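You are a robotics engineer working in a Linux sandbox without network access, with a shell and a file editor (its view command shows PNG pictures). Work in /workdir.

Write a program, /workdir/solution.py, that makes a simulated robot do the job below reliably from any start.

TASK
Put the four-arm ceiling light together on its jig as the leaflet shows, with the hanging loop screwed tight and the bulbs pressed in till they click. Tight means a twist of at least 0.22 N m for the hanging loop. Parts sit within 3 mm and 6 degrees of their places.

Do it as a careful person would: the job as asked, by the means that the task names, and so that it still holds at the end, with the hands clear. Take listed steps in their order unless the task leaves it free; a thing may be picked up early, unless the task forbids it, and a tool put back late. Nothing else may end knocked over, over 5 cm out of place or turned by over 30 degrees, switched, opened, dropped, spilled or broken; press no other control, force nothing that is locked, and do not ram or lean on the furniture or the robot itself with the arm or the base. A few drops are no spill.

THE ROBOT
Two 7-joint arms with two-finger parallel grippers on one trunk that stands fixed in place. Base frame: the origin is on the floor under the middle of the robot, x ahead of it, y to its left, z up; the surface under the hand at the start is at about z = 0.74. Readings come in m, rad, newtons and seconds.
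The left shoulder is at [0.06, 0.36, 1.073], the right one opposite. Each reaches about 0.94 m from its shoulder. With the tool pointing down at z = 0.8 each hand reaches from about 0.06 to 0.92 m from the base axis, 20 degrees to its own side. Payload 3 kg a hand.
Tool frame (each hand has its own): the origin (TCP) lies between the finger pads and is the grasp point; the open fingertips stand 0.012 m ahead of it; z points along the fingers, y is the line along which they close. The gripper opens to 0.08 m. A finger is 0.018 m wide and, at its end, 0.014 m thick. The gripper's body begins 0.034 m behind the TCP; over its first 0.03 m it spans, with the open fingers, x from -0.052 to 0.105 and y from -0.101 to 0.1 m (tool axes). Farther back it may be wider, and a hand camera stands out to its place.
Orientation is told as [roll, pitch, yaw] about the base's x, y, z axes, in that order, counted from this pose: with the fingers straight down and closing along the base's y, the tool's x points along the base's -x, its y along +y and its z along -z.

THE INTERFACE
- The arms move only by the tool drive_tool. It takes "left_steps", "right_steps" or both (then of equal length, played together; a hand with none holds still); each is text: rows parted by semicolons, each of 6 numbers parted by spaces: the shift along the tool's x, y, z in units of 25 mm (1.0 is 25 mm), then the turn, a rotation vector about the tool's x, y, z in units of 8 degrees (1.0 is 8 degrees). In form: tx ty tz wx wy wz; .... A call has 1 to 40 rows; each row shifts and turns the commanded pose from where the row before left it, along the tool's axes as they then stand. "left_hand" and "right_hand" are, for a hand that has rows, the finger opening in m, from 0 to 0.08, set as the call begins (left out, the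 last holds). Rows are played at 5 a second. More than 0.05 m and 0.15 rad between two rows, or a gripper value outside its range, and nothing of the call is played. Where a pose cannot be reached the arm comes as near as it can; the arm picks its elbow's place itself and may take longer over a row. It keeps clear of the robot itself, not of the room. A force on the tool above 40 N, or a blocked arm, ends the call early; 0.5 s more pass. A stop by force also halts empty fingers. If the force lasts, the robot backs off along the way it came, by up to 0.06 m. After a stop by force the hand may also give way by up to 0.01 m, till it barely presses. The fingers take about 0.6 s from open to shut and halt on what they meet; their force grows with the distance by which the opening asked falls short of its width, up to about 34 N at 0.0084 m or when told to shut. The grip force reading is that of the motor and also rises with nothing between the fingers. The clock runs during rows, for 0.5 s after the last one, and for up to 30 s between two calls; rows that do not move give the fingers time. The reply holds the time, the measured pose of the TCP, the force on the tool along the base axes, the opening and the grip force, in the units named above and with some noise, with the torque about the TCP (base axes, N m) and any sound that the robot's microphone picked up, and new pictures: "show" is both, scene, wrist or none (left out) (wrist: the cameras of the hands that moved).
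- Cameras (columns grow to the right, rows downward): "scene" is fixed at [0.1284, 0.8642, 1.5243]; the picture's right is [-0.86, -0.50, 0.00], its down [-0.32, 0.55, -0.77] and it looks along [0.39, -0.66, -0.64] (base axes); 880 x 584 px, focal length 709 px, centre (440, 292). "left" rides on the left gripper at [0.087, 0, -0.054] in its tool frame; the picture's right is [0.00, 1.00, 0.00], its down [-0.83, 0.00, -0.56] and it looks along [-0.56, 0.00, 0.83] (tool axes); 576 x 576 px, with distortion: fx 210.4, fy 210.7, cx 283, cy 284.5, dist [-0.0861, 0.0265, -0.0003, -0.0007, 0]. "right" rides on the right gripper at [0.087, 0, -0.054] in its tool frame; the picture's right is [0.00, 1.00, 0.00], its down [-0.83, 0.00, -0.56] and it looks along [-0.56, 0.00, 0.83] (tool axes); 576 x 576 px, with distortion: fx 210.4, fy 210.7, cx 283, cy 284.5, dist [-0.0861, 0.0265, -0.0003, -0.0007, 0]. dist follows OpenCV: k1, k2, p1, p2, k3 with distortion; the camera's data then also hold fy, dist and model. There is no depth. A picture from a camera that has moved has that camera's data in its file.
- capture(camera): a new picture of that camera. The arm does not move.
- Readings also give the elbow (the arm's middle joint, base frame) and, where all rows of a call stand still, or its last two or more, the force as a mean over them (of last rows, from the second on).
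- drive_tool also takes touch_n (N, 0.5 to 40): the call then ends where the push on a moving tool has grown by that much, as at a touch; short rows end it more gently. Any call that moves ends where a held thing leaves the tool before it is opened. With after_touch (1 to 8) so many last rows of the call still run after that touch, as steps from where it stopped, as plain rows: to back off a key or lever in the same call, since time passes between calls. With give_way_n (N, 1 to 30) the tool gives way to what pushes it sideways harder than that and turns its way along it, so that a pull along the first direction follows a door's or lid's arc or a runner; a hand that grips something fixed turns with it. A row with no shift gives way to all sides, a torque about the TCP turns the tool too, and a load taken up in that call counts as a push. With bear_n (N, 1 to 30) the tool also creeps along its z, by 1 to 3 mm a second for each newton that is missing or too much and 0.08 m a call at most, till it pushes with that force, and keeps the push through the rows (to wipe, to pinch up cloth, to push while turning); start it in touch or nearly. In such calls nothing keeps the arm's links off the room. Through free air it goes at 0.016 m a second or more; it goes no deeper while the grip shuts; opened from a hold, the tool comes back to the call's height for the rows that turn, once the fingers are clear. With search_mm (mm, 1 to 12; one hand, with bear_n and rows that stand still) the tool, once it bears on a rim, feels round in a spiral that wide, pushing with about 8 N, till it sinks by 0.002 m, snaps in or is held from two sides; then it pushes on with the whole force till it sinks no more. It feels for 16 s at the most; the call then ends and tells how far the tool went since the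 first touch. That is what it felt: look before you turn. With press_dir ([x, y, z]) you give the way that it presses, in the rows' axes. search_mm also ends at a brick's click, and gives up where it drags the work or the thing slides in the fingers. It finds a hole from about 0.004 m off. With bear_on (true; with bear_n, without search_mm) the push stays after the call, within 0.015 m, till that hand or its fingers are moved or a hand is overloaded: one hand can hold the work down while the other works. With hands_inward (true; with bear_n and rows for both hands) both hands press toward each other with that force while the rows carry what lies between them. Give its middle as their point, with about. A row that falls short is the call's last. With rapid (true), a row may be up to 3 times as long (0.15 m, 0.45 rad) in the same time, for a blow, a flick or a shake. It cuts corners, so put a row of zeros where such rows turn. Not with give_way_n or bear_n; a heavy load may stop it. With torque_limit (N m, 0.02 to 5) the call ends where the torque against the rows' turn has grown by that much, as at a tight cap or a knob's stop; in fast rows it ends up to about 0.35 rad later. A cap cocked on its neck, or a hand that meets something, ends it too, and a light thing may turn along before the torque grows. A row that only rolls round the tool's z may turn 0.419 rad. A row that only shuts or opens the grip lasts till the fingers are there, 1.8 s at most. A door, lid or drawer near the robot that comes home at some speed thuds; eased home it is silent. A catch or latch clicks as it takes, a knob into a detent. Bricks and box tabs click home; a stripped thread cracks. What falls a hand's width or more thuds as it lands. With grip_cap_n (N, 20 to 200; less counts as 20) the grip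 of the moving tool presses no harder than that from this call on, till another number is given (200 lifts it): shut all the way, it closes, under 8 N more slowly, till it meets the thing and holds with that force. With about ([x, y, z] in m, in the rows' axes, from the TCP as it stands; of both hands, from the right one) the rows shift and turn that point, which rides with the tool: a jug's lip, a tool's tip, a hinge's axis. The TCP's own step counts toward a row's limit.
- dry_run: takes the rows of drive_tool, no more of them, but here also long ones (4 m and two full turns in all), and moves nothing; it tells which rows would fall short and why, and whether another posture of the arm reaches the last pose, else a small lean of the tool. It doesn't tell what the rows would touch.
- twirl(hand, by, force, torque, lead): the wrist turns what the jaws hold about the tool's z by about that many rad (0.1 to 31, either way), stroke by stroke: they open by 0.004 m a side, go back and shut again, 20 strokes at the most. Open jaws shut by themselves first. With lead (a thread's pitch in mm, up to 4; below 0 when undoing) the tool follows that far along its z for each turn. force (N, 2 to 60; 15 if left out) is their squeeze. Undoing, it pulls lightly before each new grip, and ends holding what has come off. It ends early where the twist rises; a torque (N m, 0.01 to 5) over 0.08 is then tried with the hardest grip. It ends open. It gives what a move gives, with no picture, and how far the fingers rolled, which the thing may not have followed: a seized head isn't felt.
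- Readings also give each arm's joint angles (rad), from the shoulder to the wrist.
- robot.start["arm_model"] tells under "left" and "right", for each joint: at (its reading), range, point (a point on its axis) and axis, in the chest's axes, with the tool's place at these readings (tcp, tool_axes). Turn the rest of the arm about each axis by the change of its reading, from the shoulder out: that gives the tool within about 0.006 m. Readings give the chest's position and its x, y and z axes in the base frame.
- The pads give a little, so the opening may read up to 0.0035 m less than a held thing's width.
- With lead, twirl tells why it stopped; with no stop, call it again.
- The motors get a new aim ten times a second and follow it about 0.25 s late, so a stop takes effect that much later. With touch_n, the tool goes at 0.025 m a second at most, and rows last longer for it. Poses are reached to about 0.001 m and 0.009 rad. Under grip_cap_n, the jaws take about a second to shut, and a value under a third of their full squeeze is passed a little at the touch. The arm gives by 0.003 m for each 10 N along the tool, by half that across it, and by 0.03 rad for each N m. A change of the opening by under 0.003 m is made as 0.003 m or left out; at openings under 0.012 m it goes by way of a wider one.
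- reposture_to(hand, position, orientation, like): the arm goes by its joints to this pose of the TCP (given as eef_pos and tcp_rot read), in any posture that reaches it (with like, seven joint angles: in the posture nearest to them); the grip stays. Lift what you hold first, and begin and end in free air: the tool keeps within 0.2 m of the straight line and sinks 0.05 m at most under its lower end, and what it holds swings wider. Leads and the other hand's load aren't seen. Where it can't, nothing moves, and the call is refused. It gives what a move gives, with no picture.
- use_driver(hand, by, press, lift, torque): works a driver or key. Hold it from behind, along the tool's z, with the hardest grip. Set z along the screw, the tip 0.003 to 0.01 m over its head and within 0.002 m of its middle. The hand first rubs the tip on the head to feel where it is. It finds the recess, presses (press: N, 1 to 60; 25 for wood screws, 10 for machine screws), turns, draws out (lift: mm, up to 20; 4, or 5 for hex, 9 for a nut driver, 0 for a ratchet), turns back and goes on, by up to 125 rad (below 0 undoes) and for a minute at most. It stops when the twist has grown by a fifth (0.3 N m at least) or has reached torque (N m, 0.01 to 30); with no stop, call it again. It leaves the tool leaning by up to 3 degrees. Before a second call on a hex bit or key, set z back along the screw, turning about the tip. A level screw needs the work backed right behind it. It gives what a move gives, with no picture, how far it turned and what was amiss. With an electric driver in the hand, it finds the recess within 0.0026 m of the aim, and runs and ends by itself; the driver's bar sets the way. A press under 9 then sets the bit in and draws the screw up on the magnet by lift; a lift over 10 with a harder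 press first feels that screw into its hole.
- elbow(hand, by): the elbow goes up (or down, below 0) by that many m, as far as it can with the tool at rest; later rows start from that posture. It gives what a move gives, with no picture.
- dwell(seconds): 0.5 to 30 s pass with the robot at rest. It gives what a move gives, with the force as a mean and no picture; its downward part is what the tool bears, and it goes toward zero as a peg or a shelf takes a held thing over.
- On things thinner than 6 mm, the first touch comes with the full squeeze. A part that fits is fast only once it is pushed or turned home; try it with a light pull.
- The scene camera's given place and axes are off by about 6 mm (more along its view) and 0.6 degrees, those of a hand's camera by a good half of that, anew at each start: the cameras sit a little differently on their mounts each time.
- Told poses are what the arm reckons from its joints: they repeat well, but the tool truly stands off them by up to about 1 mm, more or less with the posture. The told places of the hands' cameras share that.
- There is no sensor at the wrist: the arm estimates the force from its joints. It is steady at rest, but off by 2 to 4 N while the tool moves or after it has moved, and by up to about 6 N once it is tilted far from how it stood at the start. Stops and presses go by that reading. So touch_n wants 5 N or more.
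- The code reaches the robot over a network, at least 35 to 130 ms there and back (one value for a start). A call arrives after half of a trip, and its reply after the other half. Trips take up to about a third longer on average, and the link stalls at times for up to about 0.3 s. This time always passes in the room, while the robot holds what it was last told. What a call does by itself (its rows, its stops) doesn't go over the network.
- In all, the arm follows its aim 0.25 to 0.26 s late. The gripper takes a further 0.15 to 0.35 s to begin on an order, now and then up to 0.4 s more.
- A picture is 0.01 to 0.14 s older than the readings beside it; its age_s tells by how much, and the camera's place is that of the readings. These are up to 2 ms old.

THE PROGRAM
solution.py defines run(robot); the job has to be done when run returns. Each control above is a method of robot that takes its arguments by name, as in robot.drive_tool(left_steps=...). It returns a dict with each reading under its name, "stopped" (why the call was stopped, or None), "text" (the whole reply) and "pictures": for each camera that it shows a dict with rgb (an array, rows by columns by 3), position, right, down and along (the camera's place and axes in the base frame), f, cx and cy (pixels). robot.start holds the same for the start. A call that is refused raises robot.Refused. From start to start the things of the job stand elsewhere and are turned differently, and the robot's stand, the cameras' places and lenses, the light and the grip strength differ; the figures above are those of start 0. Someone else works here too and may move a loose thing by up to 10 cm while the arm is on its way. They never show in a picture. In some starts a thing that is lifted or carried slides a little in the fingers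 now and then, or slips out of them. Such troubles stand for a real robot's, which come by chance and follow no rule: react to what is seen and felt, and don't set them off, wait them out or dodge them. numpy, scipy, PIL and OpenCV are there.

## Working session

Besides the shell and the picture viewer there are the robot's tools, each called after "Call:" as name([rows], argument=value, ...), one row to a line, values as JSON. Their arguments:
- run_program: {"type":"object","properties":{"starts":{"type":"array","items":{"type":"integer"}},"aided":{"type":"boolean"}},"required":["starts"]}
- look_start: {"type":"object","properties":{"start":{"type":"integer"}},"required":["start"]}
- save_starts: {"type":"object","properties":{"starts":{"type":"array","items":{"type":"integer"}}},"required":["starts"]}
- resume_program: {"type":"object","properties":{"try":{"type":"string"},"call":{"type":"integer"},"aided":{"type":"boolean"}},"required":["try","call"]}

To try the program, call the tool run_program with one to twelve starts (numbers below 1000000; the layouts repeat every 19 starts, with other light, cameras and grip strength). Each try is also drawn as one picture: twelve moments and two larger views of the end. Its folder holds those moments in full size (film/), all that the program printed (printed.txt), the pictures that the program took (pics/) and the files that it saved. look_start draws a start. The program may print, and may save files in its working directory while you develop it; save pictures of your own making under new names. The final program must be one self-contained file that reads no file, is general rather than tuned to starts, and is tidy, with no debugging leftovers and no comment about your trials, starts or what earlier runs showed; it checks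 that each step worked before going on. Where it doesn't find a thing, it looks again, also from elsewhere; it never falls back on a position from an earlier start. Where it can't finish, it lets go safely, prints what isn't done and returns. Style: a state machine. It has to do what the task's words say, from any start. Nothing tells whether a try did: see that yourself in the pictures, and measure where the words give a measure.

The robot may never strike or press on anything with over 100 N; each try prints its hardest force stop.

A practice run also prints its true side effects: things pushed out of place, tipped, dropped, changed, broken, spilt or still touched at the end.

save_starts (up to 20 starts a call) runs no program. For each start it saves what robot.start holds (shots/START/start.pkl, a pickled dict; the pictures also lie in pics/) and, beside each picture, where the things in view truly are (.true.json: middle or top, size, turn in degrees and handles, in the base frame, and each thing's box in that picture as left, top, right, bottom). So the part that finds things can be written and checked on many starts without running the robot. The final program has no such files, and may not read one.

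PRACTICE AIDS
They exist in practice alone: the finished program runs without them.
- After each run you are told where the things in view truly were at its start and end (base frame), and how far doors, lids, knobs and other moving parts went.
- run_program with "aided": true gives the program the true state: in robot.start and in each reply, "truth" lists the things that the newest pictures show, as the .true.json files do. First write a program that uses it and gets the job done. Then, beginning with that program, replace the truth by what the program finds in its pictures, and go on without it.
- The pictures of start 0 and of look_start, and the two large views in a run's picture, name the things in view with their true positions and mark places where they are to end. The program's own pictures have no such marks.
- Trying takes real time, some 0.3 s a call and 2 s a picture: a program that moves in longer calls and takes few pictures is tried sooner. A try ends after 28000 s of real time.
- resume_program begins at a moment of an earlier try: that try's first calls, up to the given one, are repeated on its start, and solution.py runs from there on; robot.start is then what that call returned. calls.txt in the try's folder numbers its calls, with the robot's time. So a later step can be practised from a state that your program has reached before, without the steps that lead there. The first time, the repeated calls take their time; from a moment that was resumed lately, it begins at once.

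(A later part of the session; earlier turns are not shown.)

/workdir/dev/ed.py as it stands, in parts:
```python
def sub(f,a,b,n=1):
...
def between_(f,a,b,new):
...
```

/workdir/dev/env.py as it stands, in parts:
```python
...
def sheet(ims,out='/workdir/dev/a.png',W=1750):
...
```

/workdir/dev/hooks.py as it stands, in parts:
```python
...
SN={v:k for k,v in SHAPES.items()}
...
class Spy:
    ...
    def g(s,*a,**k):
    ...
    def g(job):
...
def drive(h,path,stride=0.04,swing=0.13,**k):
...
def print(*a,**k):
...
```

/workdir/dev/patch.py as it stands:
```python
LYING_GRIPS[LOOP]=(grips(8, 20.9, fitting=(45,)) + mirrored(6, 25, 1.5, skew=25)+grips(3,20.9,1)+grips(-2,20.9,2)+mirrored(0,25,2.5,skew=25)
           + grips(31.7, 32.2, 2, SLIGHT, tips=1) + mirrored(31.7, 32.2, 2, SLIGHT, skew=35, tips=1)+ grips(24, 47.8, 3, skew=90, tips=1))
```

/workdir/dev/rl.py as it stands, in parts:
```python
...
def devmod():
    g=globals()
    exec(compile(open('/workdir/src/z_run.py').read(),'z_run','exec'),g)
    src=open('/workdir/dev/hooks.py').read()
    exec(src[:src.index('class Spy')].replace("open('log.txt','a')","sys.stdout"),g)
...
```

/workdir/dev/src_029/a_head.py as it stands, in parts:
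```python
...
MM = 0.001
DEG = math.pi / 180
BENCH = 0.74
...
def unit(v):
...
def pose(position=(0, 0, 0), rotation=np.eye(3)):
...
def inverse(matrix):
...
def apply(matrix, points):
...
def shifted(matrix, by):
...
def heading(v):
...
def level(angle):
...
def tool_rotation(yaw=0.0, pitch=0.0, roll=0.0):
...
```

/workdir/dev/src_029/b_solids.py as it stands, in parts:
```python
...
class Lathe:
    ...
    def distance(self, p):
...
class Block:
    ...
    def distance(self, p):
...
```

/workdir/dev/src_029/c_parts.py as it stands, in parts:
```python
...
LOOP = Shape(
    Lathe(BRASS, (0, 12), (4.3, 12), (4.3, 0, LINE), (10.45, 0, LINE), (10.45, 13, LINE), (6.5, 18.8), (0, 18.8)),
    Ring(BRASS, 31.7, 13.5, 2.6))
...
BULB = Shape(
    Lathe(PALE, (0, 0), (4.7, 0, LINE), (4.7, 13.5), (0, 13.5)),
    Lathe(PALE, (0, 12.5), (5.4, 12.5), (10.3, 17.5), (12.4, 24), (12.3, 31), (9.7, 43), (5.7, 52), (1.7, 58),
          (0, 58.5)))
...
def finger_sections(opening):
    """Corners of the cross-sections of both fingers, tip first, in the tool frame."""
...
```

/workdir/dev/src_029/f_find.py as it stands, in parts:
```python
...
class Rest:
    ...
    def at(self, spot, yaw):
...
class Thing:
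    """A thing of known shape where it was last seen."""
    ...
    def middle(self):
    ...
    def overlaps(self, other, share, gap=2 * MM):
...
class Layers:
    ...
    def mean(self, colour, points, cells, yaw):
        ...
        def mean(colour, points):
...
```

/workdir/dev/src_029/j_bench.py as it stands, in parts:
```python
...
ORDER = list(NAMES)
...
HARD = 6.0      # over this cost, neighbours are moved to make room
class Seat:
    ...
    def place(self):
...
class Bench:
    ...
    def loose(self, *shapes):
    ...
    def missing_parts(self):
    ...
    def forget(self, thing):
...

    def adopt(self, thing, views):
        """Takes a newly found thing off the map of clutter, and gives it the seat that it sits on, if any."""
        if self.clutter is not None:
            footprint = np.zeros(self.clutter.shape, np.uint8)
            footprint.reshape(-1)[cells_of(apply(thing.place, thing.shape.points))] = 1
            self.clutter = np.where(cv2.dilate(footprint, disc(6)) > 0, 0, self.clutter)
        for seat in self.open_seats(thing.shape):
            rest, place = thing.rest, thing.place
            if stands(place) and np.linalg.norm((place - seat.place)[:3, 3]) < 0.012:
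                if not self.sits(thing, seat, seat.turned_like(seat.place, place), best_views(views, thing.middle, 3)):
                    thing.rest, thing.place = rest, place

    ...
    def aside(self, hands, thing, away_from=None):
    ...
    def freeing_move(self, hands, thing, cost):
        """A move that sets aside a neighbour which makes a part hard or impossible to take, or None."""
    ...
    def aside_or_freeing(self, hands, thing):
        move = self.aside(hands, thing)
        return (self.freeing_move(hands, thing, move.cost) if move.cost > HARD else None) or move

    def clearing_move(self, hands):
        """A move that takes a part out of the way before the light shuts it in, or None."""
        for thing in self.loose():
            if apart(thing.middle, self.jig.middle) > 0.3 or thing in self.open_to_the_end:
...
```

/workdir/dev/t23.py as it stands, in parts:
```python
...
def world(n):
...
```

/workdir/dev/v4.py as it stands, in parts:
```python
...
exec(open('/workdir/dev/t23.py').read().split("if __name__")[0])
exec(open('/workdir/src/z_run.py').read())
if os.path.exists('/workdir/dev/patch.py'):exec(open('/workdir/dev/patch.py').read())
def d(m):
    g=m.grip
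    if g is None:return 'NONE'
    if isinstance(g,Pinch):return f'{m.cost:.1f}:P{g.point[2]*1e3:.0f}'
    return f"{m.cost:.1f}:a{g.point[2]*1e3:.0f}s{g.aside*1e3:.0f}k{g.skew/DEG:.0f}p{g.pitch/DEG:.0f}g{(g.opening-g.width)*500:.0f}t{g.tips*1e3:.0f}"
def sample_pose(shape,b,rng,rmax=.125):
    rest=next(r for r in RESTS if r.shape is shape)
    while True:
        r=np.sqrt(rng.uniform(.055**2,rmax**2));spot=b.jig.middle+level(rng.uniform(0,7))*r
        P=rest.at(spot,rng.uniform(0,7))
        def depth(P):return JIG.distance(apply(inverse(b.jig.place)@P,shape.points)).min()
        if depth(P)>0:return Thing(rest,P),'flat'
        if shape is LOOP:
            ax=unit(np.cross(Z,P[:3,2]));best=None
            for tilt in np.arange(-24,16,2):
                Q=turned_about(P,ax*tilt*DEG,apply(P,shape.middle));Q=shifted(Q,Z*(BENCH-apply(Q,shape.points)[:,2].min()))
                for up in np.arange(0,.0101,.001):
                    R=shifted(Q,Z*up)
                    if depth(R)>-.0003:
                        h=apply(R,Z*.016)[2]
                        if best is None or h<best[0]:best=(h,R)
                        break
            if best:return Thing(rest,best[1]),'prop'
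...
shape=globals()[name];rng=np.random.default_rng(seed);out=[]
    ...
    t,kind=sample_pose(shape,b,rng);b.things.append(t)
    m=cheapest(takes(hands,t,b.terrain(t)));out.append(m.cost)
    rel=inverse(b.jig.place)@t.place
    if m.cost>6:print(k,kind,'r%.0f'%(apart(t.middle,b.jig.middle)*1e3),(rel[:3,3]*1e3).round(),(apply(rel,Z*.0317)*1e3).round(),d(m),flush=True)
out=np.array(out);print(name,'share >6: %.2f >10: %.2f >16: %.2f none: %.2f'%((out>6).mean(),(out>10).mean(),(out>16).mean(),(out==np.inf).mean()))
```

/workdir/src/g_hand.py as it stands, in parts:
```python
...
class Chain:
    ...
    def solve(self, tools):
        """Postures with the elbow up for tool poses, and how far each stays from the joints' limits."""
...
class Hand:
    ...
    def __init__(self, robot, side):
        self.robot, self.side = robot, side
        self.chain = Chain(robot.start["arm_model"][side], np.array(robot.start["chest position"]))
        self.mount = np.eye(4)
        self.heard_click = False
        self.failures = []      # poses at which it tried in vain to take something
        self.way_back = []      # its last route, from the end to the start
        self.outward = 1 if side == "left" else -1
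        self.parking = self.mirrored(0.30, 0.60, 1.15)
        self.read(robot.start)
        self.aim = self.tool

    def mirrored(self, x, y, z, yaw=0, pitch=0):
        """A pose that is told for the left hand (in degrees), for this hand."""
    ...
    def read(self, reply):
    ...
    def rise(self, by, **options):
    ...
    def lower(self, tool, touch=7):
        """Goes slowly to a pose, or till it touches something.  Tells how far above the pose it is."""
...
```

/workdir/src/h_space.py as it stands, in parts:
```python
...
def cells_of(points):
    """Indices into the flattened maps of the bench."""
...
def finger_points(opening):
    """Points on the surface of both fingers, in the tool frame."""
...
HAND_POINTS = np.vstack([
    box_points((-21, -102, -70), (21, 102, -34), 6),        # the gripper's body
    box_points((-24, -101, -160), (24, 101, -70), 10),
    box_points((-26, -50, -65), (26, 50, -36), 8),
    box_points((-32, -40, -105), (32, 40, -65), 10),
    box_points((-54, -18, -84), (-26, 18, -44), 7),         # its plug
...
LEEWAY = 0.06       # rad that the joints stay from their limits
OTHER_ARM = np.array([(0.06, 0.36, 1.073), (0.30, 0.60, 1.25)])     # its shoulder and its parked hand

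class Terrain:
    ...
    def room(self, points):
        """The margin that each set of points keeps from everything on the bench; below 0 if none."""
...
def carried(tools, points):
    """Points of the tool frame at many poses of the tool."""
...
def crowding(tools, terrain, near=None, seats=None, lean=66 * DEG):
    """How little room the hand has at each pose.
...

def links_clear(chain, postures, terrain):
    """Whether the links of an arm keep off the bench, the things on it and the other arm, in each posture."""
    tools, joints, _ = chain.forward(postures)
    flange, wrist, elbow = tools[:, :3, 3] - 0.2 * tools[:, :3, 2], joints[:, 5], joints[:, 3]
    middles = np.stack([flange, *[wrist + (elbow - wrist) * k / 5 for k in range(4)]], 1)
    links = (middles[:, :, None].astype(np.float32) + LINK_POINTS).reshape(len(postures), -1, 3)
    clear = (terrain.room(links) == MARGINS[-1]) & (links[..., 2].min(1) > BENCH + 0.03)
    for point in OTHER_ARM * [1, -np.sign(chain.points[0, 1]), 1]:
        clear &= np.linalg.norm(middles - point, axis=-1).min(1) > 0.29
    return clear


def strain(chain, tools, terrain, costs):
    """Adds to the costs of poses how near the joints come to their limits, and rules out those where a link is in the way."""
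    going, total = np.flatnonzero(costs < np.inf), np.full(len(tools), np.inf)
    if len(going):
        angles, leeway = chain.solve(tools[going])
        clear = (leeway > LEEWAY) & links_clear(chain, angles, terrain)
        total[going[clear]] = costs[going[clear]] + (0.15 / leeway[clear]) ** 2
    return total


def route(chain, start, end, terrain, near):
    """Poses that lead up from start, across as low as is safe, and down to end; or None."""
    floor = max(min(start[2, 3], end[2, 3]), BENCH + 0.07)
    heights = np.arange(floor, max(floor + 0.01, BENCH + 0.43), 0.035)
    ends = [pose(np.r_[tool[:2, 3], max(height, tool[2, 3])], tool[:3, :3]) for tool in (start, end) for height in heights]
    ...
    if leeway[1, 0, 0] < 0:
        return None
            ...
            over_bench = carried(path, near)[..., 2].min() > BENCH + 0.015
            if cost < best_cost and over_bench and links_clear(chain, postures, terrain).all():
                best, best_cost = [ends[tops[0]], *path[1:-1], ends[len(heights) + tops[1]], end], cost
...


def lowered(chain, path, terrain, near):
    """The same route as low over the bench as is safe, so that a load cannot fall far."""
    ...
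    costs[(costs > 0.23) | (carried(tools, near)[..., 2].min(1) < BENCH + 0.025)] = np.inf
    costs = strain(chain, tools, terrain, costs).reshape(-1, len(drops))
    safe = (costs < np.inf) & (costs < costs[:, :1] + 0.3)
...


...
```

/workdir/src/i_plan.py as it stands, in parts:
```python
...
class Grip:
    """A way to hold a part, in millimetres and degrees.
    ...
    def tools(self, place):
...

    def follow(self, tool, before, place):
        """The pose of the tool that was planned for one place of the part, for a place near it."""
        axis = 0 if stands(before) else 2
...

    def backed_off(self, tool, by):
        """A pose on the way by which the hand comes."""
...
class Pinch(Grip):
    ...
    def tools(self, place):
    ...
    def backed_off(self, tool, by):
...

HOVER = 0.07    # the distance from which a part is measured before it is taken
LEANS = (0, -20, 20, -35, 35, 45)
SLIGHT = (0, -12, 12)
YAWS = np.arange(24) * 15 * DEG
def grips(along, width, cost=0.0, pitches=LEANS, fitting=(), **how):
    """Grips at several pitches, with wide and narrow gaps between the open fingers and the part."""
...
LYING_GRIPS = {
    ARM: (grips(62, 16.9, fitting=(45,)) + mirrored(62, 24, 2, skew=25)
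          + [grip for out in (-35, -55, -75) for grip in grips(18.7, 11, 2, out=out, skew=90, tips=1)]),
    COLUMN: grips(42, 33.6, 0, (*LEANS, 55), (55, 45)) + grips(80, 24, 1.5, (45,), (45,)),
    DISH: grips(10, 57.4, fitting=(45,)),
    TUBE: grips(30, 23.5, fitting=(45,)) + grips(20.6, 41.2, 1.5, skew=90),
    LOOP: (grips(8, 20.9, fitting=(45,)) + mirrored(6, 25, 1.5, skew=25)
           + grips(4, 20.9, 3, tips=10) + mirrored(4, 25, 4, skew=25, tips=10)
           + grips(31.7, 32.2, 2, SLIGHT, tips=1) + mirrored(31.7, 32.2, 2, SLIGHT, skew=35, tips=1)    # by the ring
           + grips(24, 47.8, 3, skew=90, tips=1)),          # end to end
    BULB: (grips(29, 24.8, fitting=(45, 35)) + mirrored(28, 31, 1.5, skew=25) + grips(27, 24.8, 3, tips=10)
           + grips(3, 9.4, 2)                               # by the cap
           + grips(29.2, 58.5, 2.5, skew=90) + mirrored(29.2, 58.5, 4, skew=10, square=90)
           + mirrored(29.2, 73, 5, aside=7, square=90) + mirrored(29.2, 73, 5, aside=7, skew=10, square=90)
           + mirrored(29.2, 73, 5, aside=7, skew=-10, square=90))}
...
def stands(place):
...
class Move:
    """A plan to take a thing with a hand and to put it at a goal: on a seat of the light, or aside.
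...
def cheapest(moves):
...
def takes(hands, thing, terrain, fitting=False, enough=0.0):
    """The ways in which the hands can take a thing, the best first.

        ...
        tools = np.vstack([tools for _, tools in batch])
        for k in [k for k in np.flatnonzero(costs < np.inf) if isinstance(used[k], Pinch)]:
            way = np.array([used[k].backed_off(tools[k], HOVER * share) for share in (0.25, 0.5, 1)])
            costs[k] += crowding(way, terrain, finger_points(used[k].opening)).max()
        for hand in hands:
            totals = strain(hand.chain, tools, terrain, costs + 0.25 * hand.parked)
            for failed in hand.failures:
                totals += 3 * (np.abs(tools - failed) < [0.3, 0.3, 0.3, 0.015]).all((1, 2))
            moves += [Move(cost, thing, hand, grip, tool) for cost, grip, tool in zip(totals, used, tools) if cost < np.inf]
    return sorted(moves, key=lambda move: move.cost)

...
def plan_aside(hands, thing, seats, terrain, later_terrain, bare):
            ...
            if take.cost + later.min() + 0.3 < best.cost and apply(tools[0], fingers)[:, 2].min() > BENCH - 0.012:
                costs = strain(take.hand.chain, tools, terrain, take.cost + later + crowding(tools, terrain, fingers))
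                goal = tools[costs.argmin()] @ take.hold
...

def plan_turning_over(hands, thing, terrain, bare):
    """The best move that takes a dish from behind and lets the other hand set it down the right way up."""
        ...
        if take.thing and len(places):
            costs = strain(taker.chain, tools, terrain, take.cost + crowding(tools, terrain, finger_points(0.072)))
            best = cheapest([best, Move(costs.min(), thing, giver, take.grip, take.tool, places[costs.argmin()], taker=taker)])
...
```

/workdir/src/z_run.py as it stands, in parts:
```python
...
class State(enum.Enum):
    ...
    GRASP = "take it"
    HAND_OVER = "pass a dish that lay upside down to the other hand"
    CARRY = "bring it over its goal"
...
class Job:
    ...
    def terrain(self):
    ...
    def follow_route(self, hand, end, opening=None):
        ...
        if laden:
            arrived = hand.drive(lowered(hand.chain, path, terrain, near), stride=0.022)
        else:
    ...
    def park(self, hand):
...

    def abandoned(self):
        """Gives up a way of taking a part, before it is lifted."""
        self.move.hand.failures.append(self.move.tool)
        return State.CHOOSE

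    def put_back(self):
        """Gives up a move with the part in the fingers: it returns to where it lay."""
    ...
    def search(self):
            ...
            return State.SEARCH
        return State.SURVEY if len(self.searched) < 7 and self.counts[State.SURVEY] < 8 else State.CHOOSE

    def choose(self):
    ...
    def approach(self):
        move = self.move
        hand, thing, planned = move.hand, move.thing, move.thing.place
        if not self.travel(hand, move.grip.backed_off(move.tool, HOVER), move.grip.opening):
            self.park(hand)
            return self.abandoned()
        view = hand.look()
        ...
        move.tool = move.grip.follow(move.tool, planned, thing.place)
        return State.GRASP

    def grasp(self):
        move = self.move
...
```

```bash
cd /workdir; cat > dev/v5.py <<'E'
exec(open('/workdir/dev/t23.py').read().split("if __name__")[0])
ims=[]
rel={k:[] for k in ORDER}
for n in range(1,20):
    hands,b=world(n)
    for t in b.loose():rel[t.shape].append(np.r_[(t.middle-b.jig.middle)[:2],t.middle[:2]])
    if n in (4,6,11,14,9,3):
        top=b.terrain().top;im=np.uint8(np.clip((top-BENCH)/.25,0,1)**.5*255*(top>0))
        ims.append(Image.fromarray(im[::-1,::-1][:, 100:-100]).convert('RGB').resize((720,420)))
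    print(n,(b.jig.middle*1e3).round()[:2],round(heading(b.jig.place[:3,0])/DEG),end='; ')
im=Image.new('RGB',(900,700),'white');dr=ImageDraw.Draw(im)
col=dict(zip(ORDER,['orange','brown','red','blue','green','purple']))
dr.ellipse([450-46,400-46,450+46,400+46],outline='black');dr.ellipse([450-129,400-129,450+129,400+129],outline='gray')
for s,v in rel.items():
    for p in v:
        x,y=450-p[1]*1e3,400-p[0]*1e3;r=6 if s is LOOP else 3;dr.ellipse([x-r,y-r,x+r,y+r],fill=col[s])
sheet(ims[:4]+[im],W=1500)
E
python dev/v5.py
```

```text
1 [700.  29.] 45; 2 [699. 130.] 45; 3 [ 650. -120.] 45; 4 [651. 130.] 45; 5 [ 652. -121.] 45; 6 [651. 181.] 45; 7 [651. -20.] 45; 8 [750.  31.] 45; 9 [650. -20.] 45; 10 [700. -71.] 45; 11 [651. -20.] 45; 12 [650. -19.] 45; 13 [701.  80.] 45; 14 [651.  30.] 45; 15 [700. 131.] 45; 16 [650.  80.] 45; 17 [700. 130.] 45; 18 [701.  31.] 45; 19 [700. 130.] 45; 
```

View /workdir/dev/a.png

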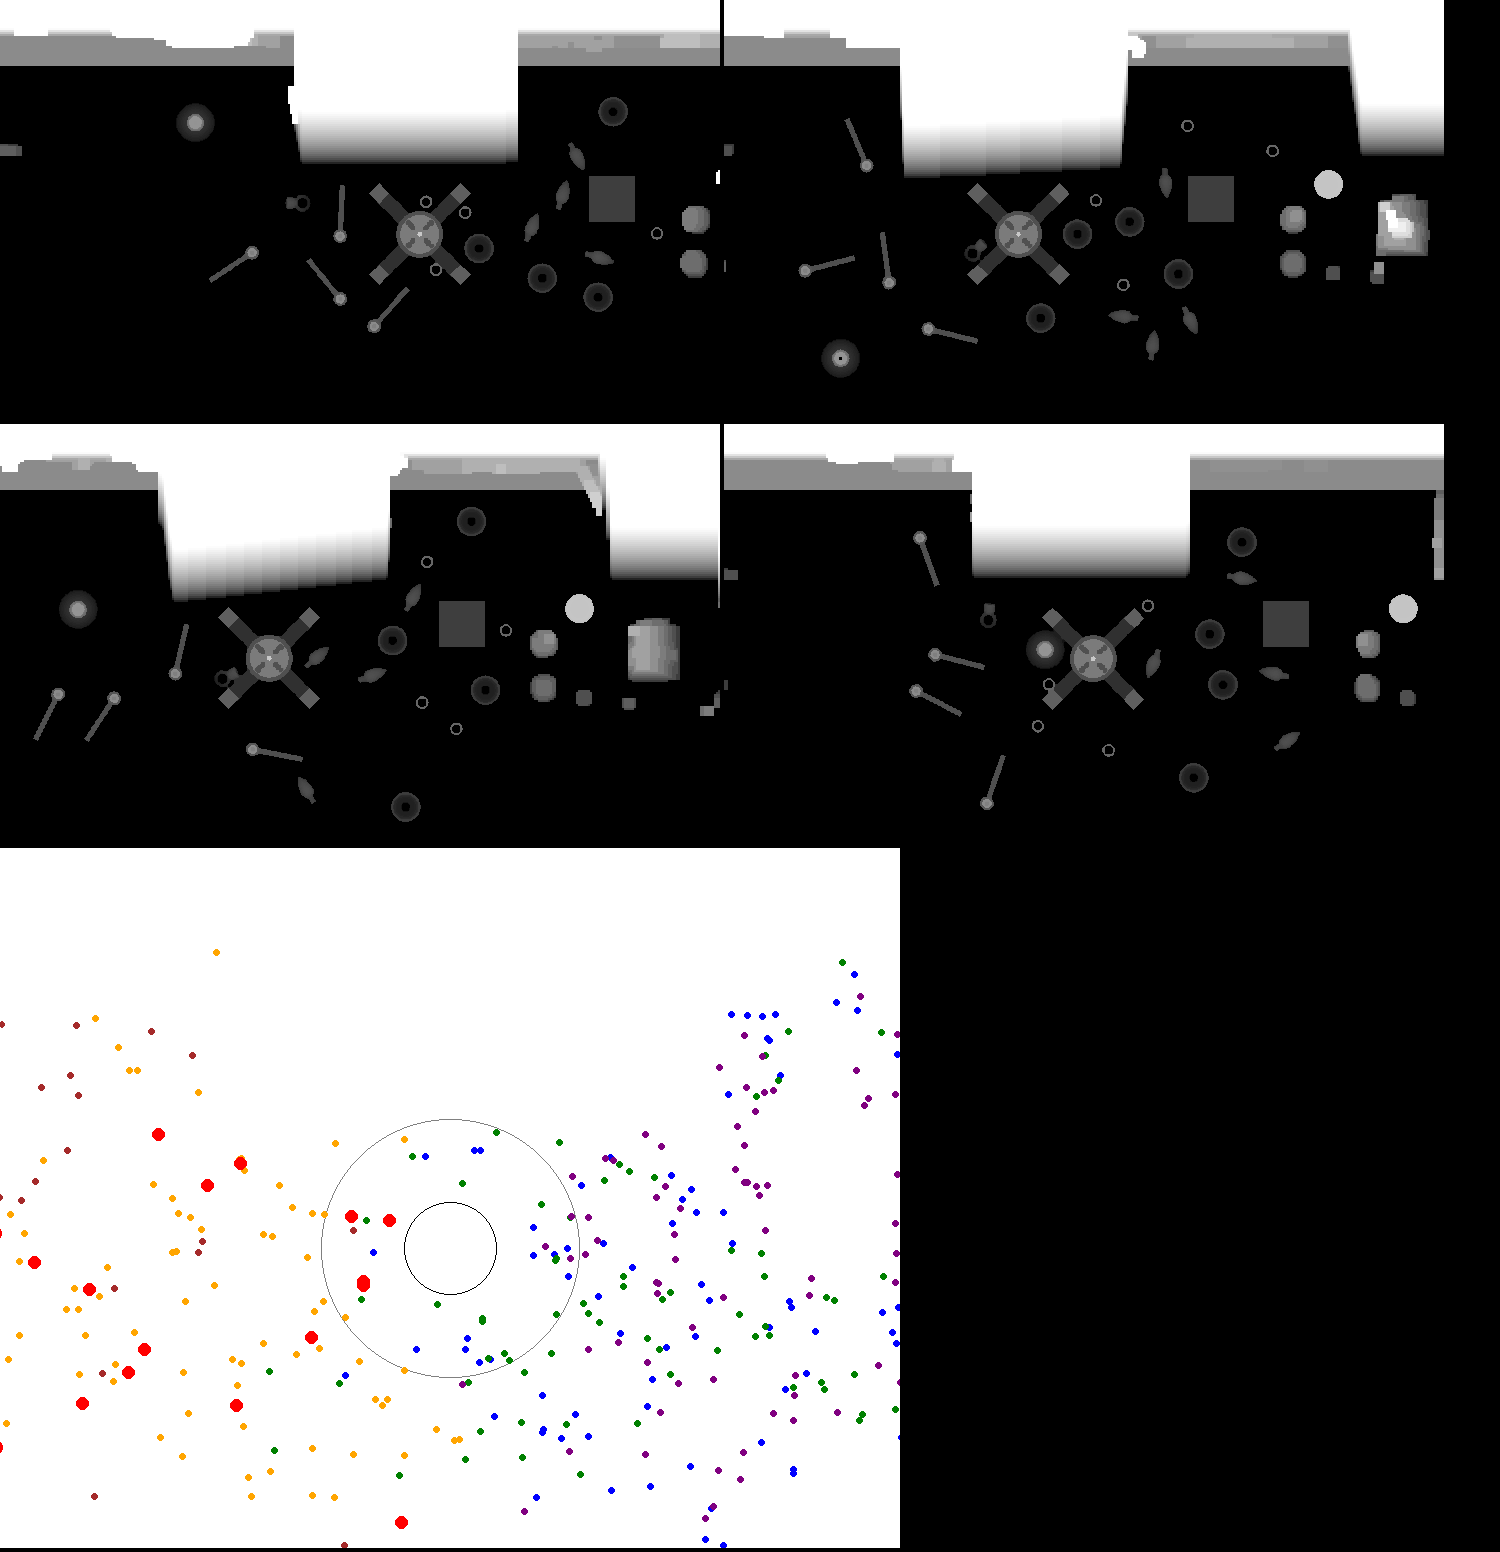

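```bash
cd /workdir; python - <<'E'
s=open('dev/v4.py').read()
s=s.replace("        P=rest.at(spot,rng.uniform(0,7))\n","""        o=spot-b.jig.middle
        if o[0]>{LOOP:.06,BULB:.07}.get(shape,.1) or shape is LOOP and o[1]<0 or shape is BULB and o[1]>0:continue
        P=rest.at(spot,rng.uniform(0,7))
""").replace("(rel[:3,3]*1e3).round(),(apply(rel,Z*.0317)*1e3).round()","((t.place[:3,3]-b.jig.place[:3,3])*1e3).round(),((apply(t.place,Z*.0317)-b.jig.place[:3,3])*1e3).round()").replace("m.cost>6:","m.cost>8:")
open('dev/v4.py','w').write(s)
E
python dev/v4.py LOOP 0 100 > dev/o1 2>&1 &
sleep 3; cat >> dev/patch.py <<'E'
LYING_GRIPS[LOOP]+=[g for skew in range(-60,61,15) for g in mirrored(31.7,5.2,3,(-45,-35,35,45),aside=13.5,square=skew,tips=1) if abs(g.opening-.0122)<1e-4]
E
python dev/v4.py LOOP 0 100 > dev/o2 2>&1; wait; tail -1 dev/o1; cat dev/o2; python dev/v4.py BULB 0 100
```

```text
LOOP share >6: 0.34 >10: 0.29 >16: 0.17 none: 0.15
2 prop r61 [-64.  55.  20.] [-37.  40.  26.] 10.4:a8s0k0p0g7t2
9 prop r77 [28. 49. 22.] [56. 62. 15.] 12.2:a32s0k35p-12g7t1
14 prop r61 [-58.   5.  10.] [-54.  36.  12.] NONE
17 prop r72 [-69.  48.  22.] [-66.  19.   8.] 11.3:a32s-14k-60p45g4t1
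20 prop r73 [-76.  51.  19.] [-63.  23.  12.] 10.4:P7
21 prop r68 [49. 52. 24.] [63. 27. 10.] NONE
23 prop r77 [-68.  20.  10.] [-61.  51.  12.] NONE
40 prop r60 [34. 53. 20.] [ 4. 61. 26.] 11.3:a32s-14k-15p45g4t1
48 prop r79 [15. 74. 10.] [46. 68. 12.] NONE
49 prop r70 [-5. 74. 10.] [-34.  61.  12.] 18.7:a0s0k25p20g2t2
57 prop r77 [61. 77. 22.] [35. 61. 15.] 11.0:P7
63 prop r68 [-68.  16.  10.] [-54.  44.  12.] NONE
69 prop r68 [65. 43. 22.] [37. 55. 15.] NONE
70 flat r89 [50. 97. 13.] [25. 79.  6.] 10.6:a24s0k90p35g2t1
97 flat r91 [-103.   49.   13.] [-78.  31.   6.] 11.2:a32s14k30p35g4t1
99 prop r73 [42. 27. 22.] [65. 49. 15.] NONE
LOOP share >6: 0.30 >10: 0.16 >16: 0.08 none: 0.07
1 flat r68 [ 27. -73.  14.] [ -4. -67.  12.] NONE
3 flat r83 [-79.   8.  14.] [-81. -24.  12.] 17.7:P28
4 flat r70 [-51.  21.  14.] [-72.  -3.  12.] 14.7:a28s0k-25p20g2t2
9 flat r68 [54. 11. 14.] [ 67. -18.  12.] NONE
13 flat r73 [-29. -67.  14.] [  2. -74.  12.] NONE
18 flat r69 [ 30. -43.  14.] [ 13. -70.  12.] NONE
29 flat r77 [ 41. -71.  14.] [  9. -76.  12.] NONE
32 flat r71 [ 29. -41.  14.] [ 18. -71.  12.] NONE
34 flat r64 [54. 18. 14.] [ 64. -12.  12.] NONE
38 flat r81 [ 53. -94.  14.] [ 30. -73.  12.] 8.6:P28
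39 flat r77 [-40. -84.  14.] [-10. -75.  12.] 32.9:a27s0k0p20g2t10
50 flat r77 [-67.  25.  14.] [-77.  -5.  12.] 15.2:a28s0k-25p20g2t2
54 flat r64 [ 21. -55.  14.] [ -9. -64.  12.] NONE
59 flat r73 [-48. -31.  14.] [-74. -12.  12.] NONE
61 flat r81 [  37. -101.   14.] [ 17. -77.  12.] 8.2:P28
65 flat r98 [  61. -111.   14.] [ 44. -85.  12.] NONE
69 flat r98 [-36. -60.  14.] [-40. -92.  12.] NONE
73 flat r69 [ 81. -40.  14.] [ 66. -13.  12.] NONE
79 flat r79 [ 10. -63.  14.] [-17. -79.  12.] 10.0:a27s0k0p20g2t10
81 flat r106 [-54. -67.  14.] [-47. -98.  12.] 12.1:a28s0k25p35g7t2
86 flat r88 [-64.  -6.  14.] [-84. -30.  12.] 9.1:P28
88 flat r95 [ 24. -62.  14.] [ 31. -93.  12.] 9.3:a27s0k0p35g2t10
91 flat r70 [ 80. -40.  14.] [ 68. -11.  12.] NONE
98 flat r82 [ 58. -74.  14.] [ 27. -77.  12.] NONE
BULB share >6: 0.29 >10: 0.20 >16: 0.16 none: 0.14
```

```bash
cd /workdir; rm dev/patch.py; cp -r src dev/src_030; cat > /tmp/e.py <<'E'
exec(open('/workdir/dev/ed.py').read())
sub('h_space.py','''def links_clear(chain, postures, terrain):
    """Whether the links of an arm keep off the bench, the things on it and the other arm, in each posture."""''',
'''def links_clear(chain, postures, terrain, berth):
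    """Whether the links of an arm keep off the bench and the things on it, and give the other arm a berth."""''')
sub('h_space.py','''    for point in OTHER_ARM * [1, -np.sign(chain.points[0, 1]), 1]:
        clear &= np.linalg.norm(middles - point, axis=-1).min(1) > 0.29''','''    for spot in OTHER_ARM * [1, -np.sign(chain.points[0, 1])]:
        clear &= np.linalg.norm(middles[..., :2] - spot, axis=-1).min(1) > berth''')
sub('h_space.py','OTHER_ARM = np.array([(0.06, 0.36, 1.073), (0.30, 0.60, 1.25)])     # its','OTHER_ARM = np.array([(0.06, 0.36), (0.30, 0.60)])      # its')
between_('h_space.py','def strain(','def route(','''def strain(hand, tools, terrain, costs):
    """Adds to the costs of poses how near the joints come to their limits, and how often the hand has failed there.

    Rules out those where a link is in the way."""
    going, total = np.flatnonzero(costs < np.inf), np.full(len(tools), np.inf)
    if len(going):
        angles, leeway = hand.chain.solve(tools[going])
        clear = (leeway > LEEWAY) & links_clear(hand.chain, angles, terrain, 0.3)
        total[going[clear]] = costs[going[clear]] + (0.15 / leeway[clear]) ** 2
    for failed in hand.failures:
        total += 3 * (np.abs(tools - failed) < [0.3, 0.3, 0.3, 0.015]).all((1, 2))
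    return total


''')
sub('h_space.py','links_clear(chain, postures, terrain).all()','links_clear(chain, postures, terrain, 0.26).all()')
sub('h_space.py','def lowered(chain,','def lowered(hand,')
sub('h_space.py','costs = strain(chain, tools','costs = strain(hand, tools')
sub('z_run.py','lowered(hand.chain,','lowered(hand,')
s=open('/workdir/src/i_plan.py').read()
s=s.replace('strain(hand.chain,','strain(hand,').replace('strain(take.hand.chain,','strain(take.hand,').replace('strain(taker.chain,','strain(taker,')
open('/workdir/src/i_plan.py','w').write(s)
sub('i_plan.py','''            for failed in hand.failures:
                totals += 3 * (np.abs(tools - failed) < [0.3, 0.3, 0.3, 0.015]).all((1, 2))
''','')
sub('g_hand.py','# poses at which it tried in vain to take something','# poses at which it tried in vain to take or place something')
E
cat dev/ed.py; python /tmp/e.py; grep -n "strain(" src/*.py | cut -c1-140; sed -n 1,60p src/b_solids.py | grep -n "def \|class "; grep -n "def \|^class " src/b_solids.py
```

```text
def sub(f,a,b,n=1):
    s=open('/workdir/src/'+f).read();assert s.count(a)>=1,(f,a);assert n==0 or s.count(a)==n,(f,a,s.count(a));open('/workdir/src/'+f,'w').write(s.replace(a,b))
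def between_(f,a,b,new):
    s=open('/workdir/src/'+f).read();i=s.index(a);j=s.index(b,i) if b else len(s);open('/workdir/src/'+f,'w').write(s[:i]+new+s[j:])
src/h_space.py:159:def strain(hand, tools, terrain, costs):
src/h_space.py:212:    costs = strain(hand, tools, terrain, costs).reshape(-1, len(drops))
src/i_plan.py:175:            totals = strain(hand, tools, terrain, costs + 0.25 * hand.parked)
src/i_plan.py:197:    costs = strain(hand, tools, terrain, costs + [holds[k][0] for k, _, _ in ways])
src/i_plan.py:248:                costs = strain(take.hand, tools, terrain, take.cost + later + crowding(tools, terrain, fingers))
src/i_plan.py:262:            costs = strain(taker, tools, terrain, take.cost + crowding(tools, terrain, finger_points(0.072)))
src/i_plan.py:277:    taking = np.array([strain(hand, tools, terrain, room) for hand in hands])
src/i_plan.py:296:        costs, chosen, total = strain(hand, tools, terrain, near), [], 0
src/i_plan.py:309:    costs = np.array([strain(hand, tools, terrain, crowding(tools, terrain) + hand.parked) for hand in hands])
src/i_plan.py:319:        costs = strain(hand, tools, terrain, crowding(tools, terrain))
5:class Lathe:
11:    def __init__(self, colour, *section):
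29:    def segments(self):
33:    def distance(self, p):
39:    def surface(self, step):
43:    def edges(self, eye, step):
56:class Block:
59:    def __init__(self, colour, low, high, yaw=0.0):
5:class Lathe:
11:    def __init__(self, colour, *section):
29:    def segments(self):
33:    def distance(self, p):
39:    def surface(self, step):
43:    def edges(self, eye, step):
56:class Block:
59:    def __init__(self, colour, low, high, yaw=0.0):
65:    def distance(self, p):
69:    def surface(self, step):
74:    def edges(self, eye, step):
83:class Ring:
86:    def __init__(self, colour, height, radius, wire):
90:    def distance(self, p):
94:    def spokes(self, step):
97:    def surface(self, step):
102:    def edges(self, eye, step):
116:def spaced(a, b, step):
121:def line(a, b, step):
126:def circle(radius, height, step):
133:class Shape:
136:    def __init__(self, *solids, cuts=()):
146:    def distance(self, p):
152:    def hides(self, points, eye, margin=-0.25 * MM):
169:    def outline(self, eye, step):
```

```bash
cd /workdir; cat > /tmp/e.py <<'E'
exec(open('/workdir/dev/ed.py').read())
sub('i_plan.py','''    def follow(self, tool, before, place):
        """The pose of the tool that was planned''','''    def trouble(self, tool, thing, terrain):
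        """What a pose costs over its crowding: the open fingers must miss the part, and reach under a lying one's middle."""
        if self.aside and thing.shape.distance(apply(inverse(thing.place) @ tool, finger_points(self.opening))).min() < 0.5 * MM:
            return np.inf
        under = np.inf if stands(thing.place) else apply(thing.place, self.point)[2] - BENCH - self.tips
        return 0.0 if under > 3.5 * MM else 8.0 if under > 2 * MM else np.inf

    def follow(self, tool, before, place):
        """The pose of the tool that was planned''')
sub('i_plan.py','''    def follow(self, tool, before, place):
        return place @''','''    def trouble(self, tool, thing, terrain):
        way = np.array([self.backed_off(tool, HOVER * share) for share in (0.25, 0.5, 1)])
        return crowding(way, terrain, finger_points(self.opening)).max()

    def follow(self, tool, before, place):
        return place @''')
sub('i_plan.py','''        for k in [k for k in np.flatnonzero(costs < np.inf) if isinstance(used[k], Pinch)]:
            way = np.array([used[k].backed_off(tools[k], HOVER * share) for share in (0.25, 0.5, 1)])
            costs[k] += crowding(way, terrain, finger_points(used[k].opening)).max()
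''','''        for k in np.flatnonzero(costs < np.inf):
            costs[k] += used[k].trouble(tools[k], thing, terrain)
''')
between_('i_plan.py','    LOOP: (grips(8, 20.9','    BULB: (grips(29','''    LOOP: (grips(8, 20.9, fitting=(45,)) + mirrored(6, 25, 1.5, skew=25)
           + grips(3, 20.9, 1) + grips(-2, 20.9, 2) + mirrored(0, 25, 2.5, skew=25)     # by the foot of its nut
           + grips(4, 20.9, 3, tips=10) + mirrored(4, 25, 4, skew=25, tips=10)
           + grips(31.7, 32.2, 2, SLIGHT, tips=1) + mirrored(31.7, 32.2, 2, SLIGHT, skew=35, tips=1)    # by the ring
           + [Grip(31.7, 5.2, pitch, 3.5, 4.5, False, aside=aside, skew=skew, tips=1)   # with a finger's corner in the ring
              for pitch in (-45, -35, 35, 45) for aside in (-13.5, 13.5) for skew in range(-45, 46, 15)]
           + grips(24, 47.8, 3, skew=90, tips=1)),          # end to end
''')
sub('z_run.py','''    def abandoned(self):
        """Gives up a way of taking a part, before it is lifted."""
        self.move.hand.failures.append(self.move.tool)
        return State.CHOOSE

''','''    def missed(self):
        """Gives up a way of taking a part.  The fingers may have shoved it, so it is looked for anew."""
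        self.move.hand.failures.append(self.move.tool)
        self.spot = self.move.thing.middle
        self.bench.forget(self.move.thing)
        return State.SEARCH

''')
sub('z_run.py','''            self.park(hand)
            return self.abandoned()''','''            hand.failures.append(move.tool)
            self.park(hand)
            return State.CHOOSE''')
sub('z_run.py','''            return self.abandoned()''','''            return self.missed()''')
sub('z_run.py','''        self.move.hand.failures.append(self.move.tool)
        self.move.goal, self.move.seat = self.move.thing.place, None
''','''        move = self.move
        move.hand.failures += [move.tool, move.goal @ inverse(self.hold)]
        move.goal, move.seat = move.thing.place, None
''')
sub('z_run.py','''        return State.SURVEY if len(self.searched) < 7 and self.counts[State.SURVEY] < 8 else State.CHOOSE
''','''        if len(self.searched) < 7 and self.counts[State.SURVEY] < 8:
            return State.SURVEY
        self.bench.trust_hints()
        return State.CHOOSE
''')
sub('j_bench.py','''    def adopt(self, thing, views):''','''    def trust_hints(self):
        """Takes the best matches for the missing parts, since no look has given better ones."""
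        for hint in self.hints:
            if hint.shape in self.missing_parts() and not any(hint.overlaps(other, 0.3) for other in self.things):
                self.things.append(hint)

    def adopt(self, thing, views):''')
E
python /tmp/e.py; python dev/v4.py LOOP 0 100 | tail -12; sed -i '/^LYING_GRIPS/,+1d' dev/v3.py; python dev/v3.py | grep -A4 "^4 \|^6 \|^11 \|^14 "
```

```text
57 prop r77 [61. 77. 22.] [35. 61. 15.] 11.0:P7
58 flat r112 [ 69. 104.  13.] [ 38. 101.   6.] NONE
63 prop r68 [-68.  16.  10.] [-54.  44.  12.] NONE
69 prop r68 [65. 43. 22.] [37. 55. 15.] NONE
70 flat r89 [50. 97. 13.] [25. 79.  6.] 10.6:a24s0k90p35g2t1
73 flat r91 [ 43. 103.  13.] [21. 82.  6.] 9.3:a24s0k90p35g2t1
86 prop r99 [-66.  53.  23.] [-93.  45.   9.] NONE
87 flat r93 [-30.  63.  13.] [-46.  90.   6.] 10.6:P7
95 flat r89 [25. 60. 13.] [39. 88.  6.] 14.7:P7
97 flat r91 [-103.   49.   13.] [-78.  31.   6.] NONE
99 prop r73 [42. 27. 22.] [65. 49. 15.] NONE
LOOP share >6: 0.34 >10: 0.29 >16: 0.15 none: 0.13
4 loop foot [36.84 61.36 12.83] ring [37.77 92.21  5.58] r 93
      l 7.9 along 24 aside 0 skew 90 pitch 45 open 55 tips 1
      l 9.6 along 24 aside 0 skew 90 pitch 45 open 52 tips 1
      l 10.1 PINCH [0. 0. 7.] z [-0.23, -0.25, -0.94]
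      l 10.2 PINCH [0. 0. 7.] z [-0.46, -0.25, -0.85]
--
6 loop foot [26.26 66.08 13.03] ring [36.83 94.93  5.22] r 94
      l 13.8 PINCH [0. 0. 7.] z [-0.48, -0.25, -0.84]
      l 16.4 PINCH [0. 0. 7.] z [-0.25, -0.25, -0.94]
      l 18.1 PINCH [0. 0. 7.] z [0.48, 0.25, -0.84]
      l 21.0 along 4 aside 0 skew 0 pitch -20 open 35 tips 10
--
11 loop foot [66.42 46.66  9.42] ring [60.87 15.74 13.69] r 66
      r 4.3 along -2 aside 0 skew 0 pitch 20 open 35 tips 2
      r 4.7 along -2 aside 0 skew 0 pitch 20 open 28 tips 2
      r 5.2 along -2 aside 0 skew 0 pitch -20 open 35 tips 2
      l 5.3 along -2 aside 0 skew 0 pitch -20 open 35 tips 2
--
14 loop foot [79.56 27.71 15.48] ring [96.   53.21  6.31] r 103
      l 5.0 along 32 aside 0 skew 0 pitch 0 open 39 tips 1
      l 5.5 along 32 aside 0 skew 0 pitch 0 open 46 tips 1
      l 6.7 along 32 aside 0 skew 0 pitch 0 open 36 tips 1
      l 11.5 PINCH [ 0.   0.  31.7] z [-0.03, -0.01, -1.0]
```

```bash
cd /workdir; cat > dev/v6.py <<'E'
exec(open('/workdir/dev/t23.py').read().split("if __name__")[0])
hands,b=world(int(sys.argv[1]));t,=b.loose(LOOP);ter=b.terrain(t)
for g in LYING_GRIPS[LOOP]:
    if g.aside>0:
        for tool in g.tools(t.place):
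            f=apply(inverse(t.place)@tool,finger_points(g.opening));d=LOOP.distance(f)
            T=tool[None]
            print('p%.0f k%.0f'%(g.pitch/DEG,g.skew/DEG),'self %.1f'%(d.min()*1e3),(f[d.argmin()]*1e3).round(),'fing',ter.room(carried(T,finger_points(g.opening)))*1e3,'body',ter.room(carried(T,HAND_POINTS))*1e3,'low %.0f'%((carried(T,HAND_POINTS)[...,2].min()-BENCH)*1e3),[float(strain(h,T,ter,np.zeros(1))[0].round(1)) for h in hands]) if g.pitch>0 else 0
E
python dev/v6.py 6
```

```text
p35 k-45 self -2.4 [ 5.  2. 16.] fing [-1000.] body [-1000.] low 21 [0.0, inf]
p35 k-45 self -2.5 [-6.  5.  8.] fing [-1000.] body [-1000.] low 21 [0.1, inf]
p35 k-30 self -2.9 [ 1.  2. 15.] fing [-1000.] body [-1000.] low 21 [0.1, inf]
p35 k-30 self -0.8 [-1.  7. 16.] fing [-1000.] body [-1000.] low 21 [inf, inf]
p35 k-15 self -3.1 [-3.  2. 15.] fing [-1000.] body [0.] low 21 [0.1, inf]
p35 k-15 self 0.3 [-3.  7. 17.] fing [2.] body [-1000.] low 21 [inf, inf]
p35 k0 self -2.5 [ 4.  2. 16.] fing [-1000.] body [0.] low 21 [0.1, inf]
p35 k0 self 0.8 [-0.  8. 19.] fing [4.] body [-1000.] low 21 [inf, inf]
p35 k15 self -2.9 [ 3.  2. 15.] fing [-1000.] body [-1000.] low 21 [0.3, inf]
p35 k15 self 0.4 [ 2.  8. 17.] fing [6.] body [-1000.] low 21 [inf, inf]
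p35 k30 self -2.7 [-1.  2. 15.] fing [-1000.] body [-1000.] low 21 [0.7, inf]
p35 k30 self -0.9 [ 1.  7. 16.] fing [10.] body [-1000.] low 21 [inf, inf]
p35 k45 self -3.0 [-5.  2. 15.] fing [-1000.] body [-1000.] low 21 [inf, inf]
p35 k45 self -0.5 [-2. 10. 12.] fing [6.] body [-1000.] low 21 [0.0, inf]
p45 k-45 self -1.8 [ 6.  4. 15.] fing [-1000.] body [-1000.] low 9 [0.0, inf]
p45 k-45 self -2.8 [-6.  3.  9.] fing [-1000.] body [-1000.] low 9 [0.0, 0.9]
p45 k-30 self -2.3 [ 0.  2. 17.] fing [-1000.] body [-1000.] low 9 [0.0, inf]
p45 k-30 self -1.7 [-1.  5. 17.] fing [-1000.] body [-1000.] low 9 [inf, inf]
p45 k-15 self -2.9 [ 1.  5. 15.] fing [-1000.] body [-1000.] low 9 [0.0, inf]
p45 k-15 self -0.7 [-3.  5. 18.] fing [2.] body [-1000.] low 9 [inf, inf]
p45 k0 self -3.3 [ 0.  5. 15.] fing [-1000.] body [-1000.] low 9 [0.1, inf]
p45 k0 self -0.9 [ 1.  8. 15.] fing [6.] body [-1000.] low 9 [inf, inf]
p45 k15 self -2.7 [-0.  4. 15.] fing [-1000.] body [-1000.] low 9 [0.1, inf]
p45 k15 self -1.7 [ 2.  8. 14.] fing [6.] body [-1000.] low 9 [inf, inf]
p45 k30 self -2.5 [ 0.  2. 16.] fing [-1000.] body [-1000.] low 9 [0.2, inf]
p45 k30 self -3.0 [ 2.  7. 12.] fing [10.] body [-1000.] low 9 [0.0, inf]
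p45 k45 self -2.8 [ 7. -2. 11.] fing [-1000.] body [-1000.] low 9 [inf, inf]
p45 k45 self -2.9 [-3.  7. 12.] fing [6.] body [-1000.] low 9 [0.0, inf]
```

```bash
cd /workdir; cat > /tmp/e.py <<'E'
exec(open('/workdir/dev/ed.py').read())
between_('i_plan.py','           + [Grip(31.7, 5.2','           + grips(24, 47.8','')
sub('i_plan.py','''        """What a pose costs over its crowding: the open fingers must miss the part, and reach under a lying one's middle."""
        if self.aside and thing.shape.distance(apply(inverse(thing.place) @ tool, finger_points(self.opening))).min() < 0.5 * MM:
            return np.inf
''','''        """What a pose costs over its crowding.  The fingertips must reach under the middle of a lying part."""
''')
sub('i_plan.py','''HOVER = 0.07 ''','''class Drag(Grip):
    """No grip at all: the shut fingertips press on top of a low part to drag it."""

    def __init__(self):
        super().__init__(0, 0, 0, 0, 5, False)

    def tools(self, top):
        tips, tools = finger_sections(0)[:, 0].reshape(-1, 3), []
        for rotation in [tool_rotation(yaw, pitch * DEG) for yaw in YAWS for pitch in LEANS]:
            corners = tips @ rotation.T
            tools.append(pose(top - corners[corners[:, 2] < corners[:, 2].min() + MM].mean(0), rotation))
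        return np.array(tools)

    def follow(self, tool, before, place):
        return shifted(tool, (place - before)[:3, 3])


HOVER = 0.07 ''')
sub('i_plan.py','''def plan_turning_over(''','''def plan_dragging(hands, thing, terrain, bare):
    """The best move that drags a low part to where it is easier to take."""
    drag, best, points = Drag(), Move(), apply(thing.place, thing.shape.points)
    top = points[points[:, 2] > points[:, 2].max() - MM].mean(0)
    if top[2] > BENCH + 0.036:
        return best
    tools, fingers = drag.tools(top), finger_points(0)
    tools = tools[crowding(tools, terrain, fingers) < np.inf]
    for shift in [level(yaw) * length for length in (0.06, 0.03) for yaw in YAWS if len(tools)]:
        swept = points + np.linspace(unit(shift) * 6 * MM, shift, 8)[:, None] + Z * 3 * MM
        if terrain.room(swept).min() < 0 or not bare.ravel()[cells_of(top + shift)]:
            continue
        ways = [np.array([shifted(tool, shift * share - Z * 3 * MM) for tool in tools]) for share in (0, 0.5, 1)]
        costs = np.max([crowding(way, terrain, fingers) for way in ways], 0) + drag.cost + 1 + tools[:, 2, 2]
        costs = np.array([np.maximum(strain(hand, ways[0], terrain, costs), strain(hand, ways[2], terrain, costs)) for hand in hands])
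        if costs.min() < best.cost:
            which, k = np.unravel_index(costs.argmin(), costs.shape)
            moved = Thing(thing.rest, shifted(thing.place, shift))
            cost = costs.min() + cheapest(takes(hands, moved, terrain)).cost
            best = cheapest([best, Move(cost, thing, hands[which], drag, tools[k], moved.place)])
    return best


def plan_turning_over(''')
sub('j_bench.py','''        move = self.aside(hands, thing)
        return (self.freeing_move(hands, thing, move.cost) if move.cost > HARD else None) or move
''','''        move = self.aside(hands, thing)
        if move.cost <= HARD:
            return move
        move = cheapest([move, plan_dragging(hands, thing, self.terrain(thing), self.bare)])
        return self.freeing_move(hands, thing, move.cost) or move
''')
sub('z_run.py','''    HAND_OVER = "pass''','''    DRAG = "drag it into the open, if it cannot be taken where it lies"
    HAND_OVER = "pass''')
sub('z_run.py','''    def missed(self):
        """Gives up a way of taking a part.  The fingers may have shoved it, so it is looked for anew."""''','''    def shoved(self):
        """Sets off the search for a part that the fingers have met but not taken."""''')
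sub('z_run.py','self.missed()','self.shoved()')
sub('z_run.py','''        return State.GRASP

''','''        return State.DRAG if isinstance(move.grip, Drag) else State.GRASP

    def drag(self):
        move = self.move
        hand = move.hand
        hand.drive([shifted(move.tool, Z * 0.012)], stride=0.012)
        if hand.lower(shifted(move.tool, -Z * 0.013), touch=5) > MM:
            pressed = shifted(hand.aim, -Z * 2 * MM)
            hand.drive([pressed, shifted(pressed, (move.goal - move.thing.place)[:3, 3] * [1, 1, 0])], stride=0.004, touch_n=20)
        hand.rise(0.05)
        return self.shoved()

''')
E
python /tmp/e.py; python - <<'E'
s=open('/workdir/dev/v4.py').read()
s=s.replace("m=cheapest(takes(hands,t,b.terrain(t)));out","m=cheapest(takes(hands,t,b.terrain(t)));m0=m;t0=time.process_time()\n    if m.cost>6:m=cheapest([m,plan_dragging(hands,t,b.terrain(t),b.bare)])\n    out")
s=s.replace("d(m),flush","d(m0),d(m),round(time.process_time()-t0),flush").replace("    if isinstance(g,Pinch)","    if isinstance(g,Drag):return f'{m.cost:.1f}:DRAG{((m.goal-m.thing.place)[:2,3]*1e3).round()}'\n    if isinstance(g,Pinch)")
open('/workdir/dev/v4.py','w').write(s)
s=open('/workdir/dev/hooks.py').read()
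s=s.replace("    if isinstance(g,Pinch):","    if isinstance(g,Drag):return f'{m.hand.side} {SN[m.thing.shape]} {m.thing.middle*1e3} cost {m.cost:.1f} DRAG z {m.tool[2,:3].round(2).tolist()} by {(m.goal-m.thing.place)[:2,3]*1e3}'\n    if isinstance(g,Pinch):")
open('/workdir/dev/hooks.py','w').write(s)
E
export OPENBLAS_NUM_THREADS=1; python dev/v4.py LOOP 0 100 > dev/o1 2>&1 & python dev/v4.py BULB 0 100 > dev/o2 2>&1; wait; cat dev/o1 dev/o2
```

```text
9 prop r77 [28. 49. 22.] [56. 62. 15.] 12.2:a32s0k35p-12g7t1 8.4:DRAG[-42.  42.] 2
11 prop r70 [-69.  43.  17.] [-66.  13.   7.] 13.7:a4s0k25p20g7t10 8.0:DRAG[-58. -16.] 4
14 prop r61 [-58.   5.  10.] [-54.  36.  12.] NONE 12.3:DRAG[-52. -30.] 2
21 prop r68 [49. 52. 24.] [63. 27. 10.] NONE NONE 1
23 prop r77 [-68.  20.  10.] [-61.  51.  12.] NONE 8.1:DRAG[-52. -30.] 2
24 prop r67 [-64.  41.  20.] [-64.  12.   8.] 14.3:a4s0k25p20g7t10 8.3:DRAG[-58. -16.] 4
40 prop r60 [34. 53. 20.] [ 4. 61. 26.] 13.3:a24s0k90p-20g7t1 8.5:DRAG[ 0. 60.] 4
48 prop r79 [15. 74. 10.] [46. 68. 12.] NONE 8.0:DRAG[-16.  58.] 3
63 prop r68 [-68.  16.  10.] [-54.  44.  12.] NONE 8.2:DRAG[-52. -30.] 3
69 prop r68 [65. 43. 22.] [37. 55. 15.] NONE 8.8:DRAG[-30.  52.] 3
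99 prop r73 [42. 27. 22.] [65. 49. 15.] NONE NONE 0
LOOP share >6: 0.34 >10: 0.03 >16: 0.02 none: 0.02
1 flat r68 [ 27. -73.  14.] [ -4. -67.  12.] NONE 8.1:DRAG[  0. -60.] 6
9 flat r68 [54. 11. 14.] [ 67. -18.  12.] NONE 12.9:DRAG[ 42. -42.] 5
34 flat r64 [54. 18. 14.] [ 64. -12.  12.] NONE NONE 5
54 flat r64 [ 21. -55.  14.] [ -9. -64.  12.] NONE 8.3:DRAG[-16. -58.] 6
73 flat r69 [ 81. -40.  14.] [ 66. -13.  12.] NONE 17.4:DRAG[ 42. -42.] 3
91 flat r70 [ 80. -40.  14.] [ 68. -11.  12.] NONE 12.7:DRAG[ 26. -15.] 4
BULB share >6: 0.26 >10: 0.04 >16: 0.02 none: 0.01
```

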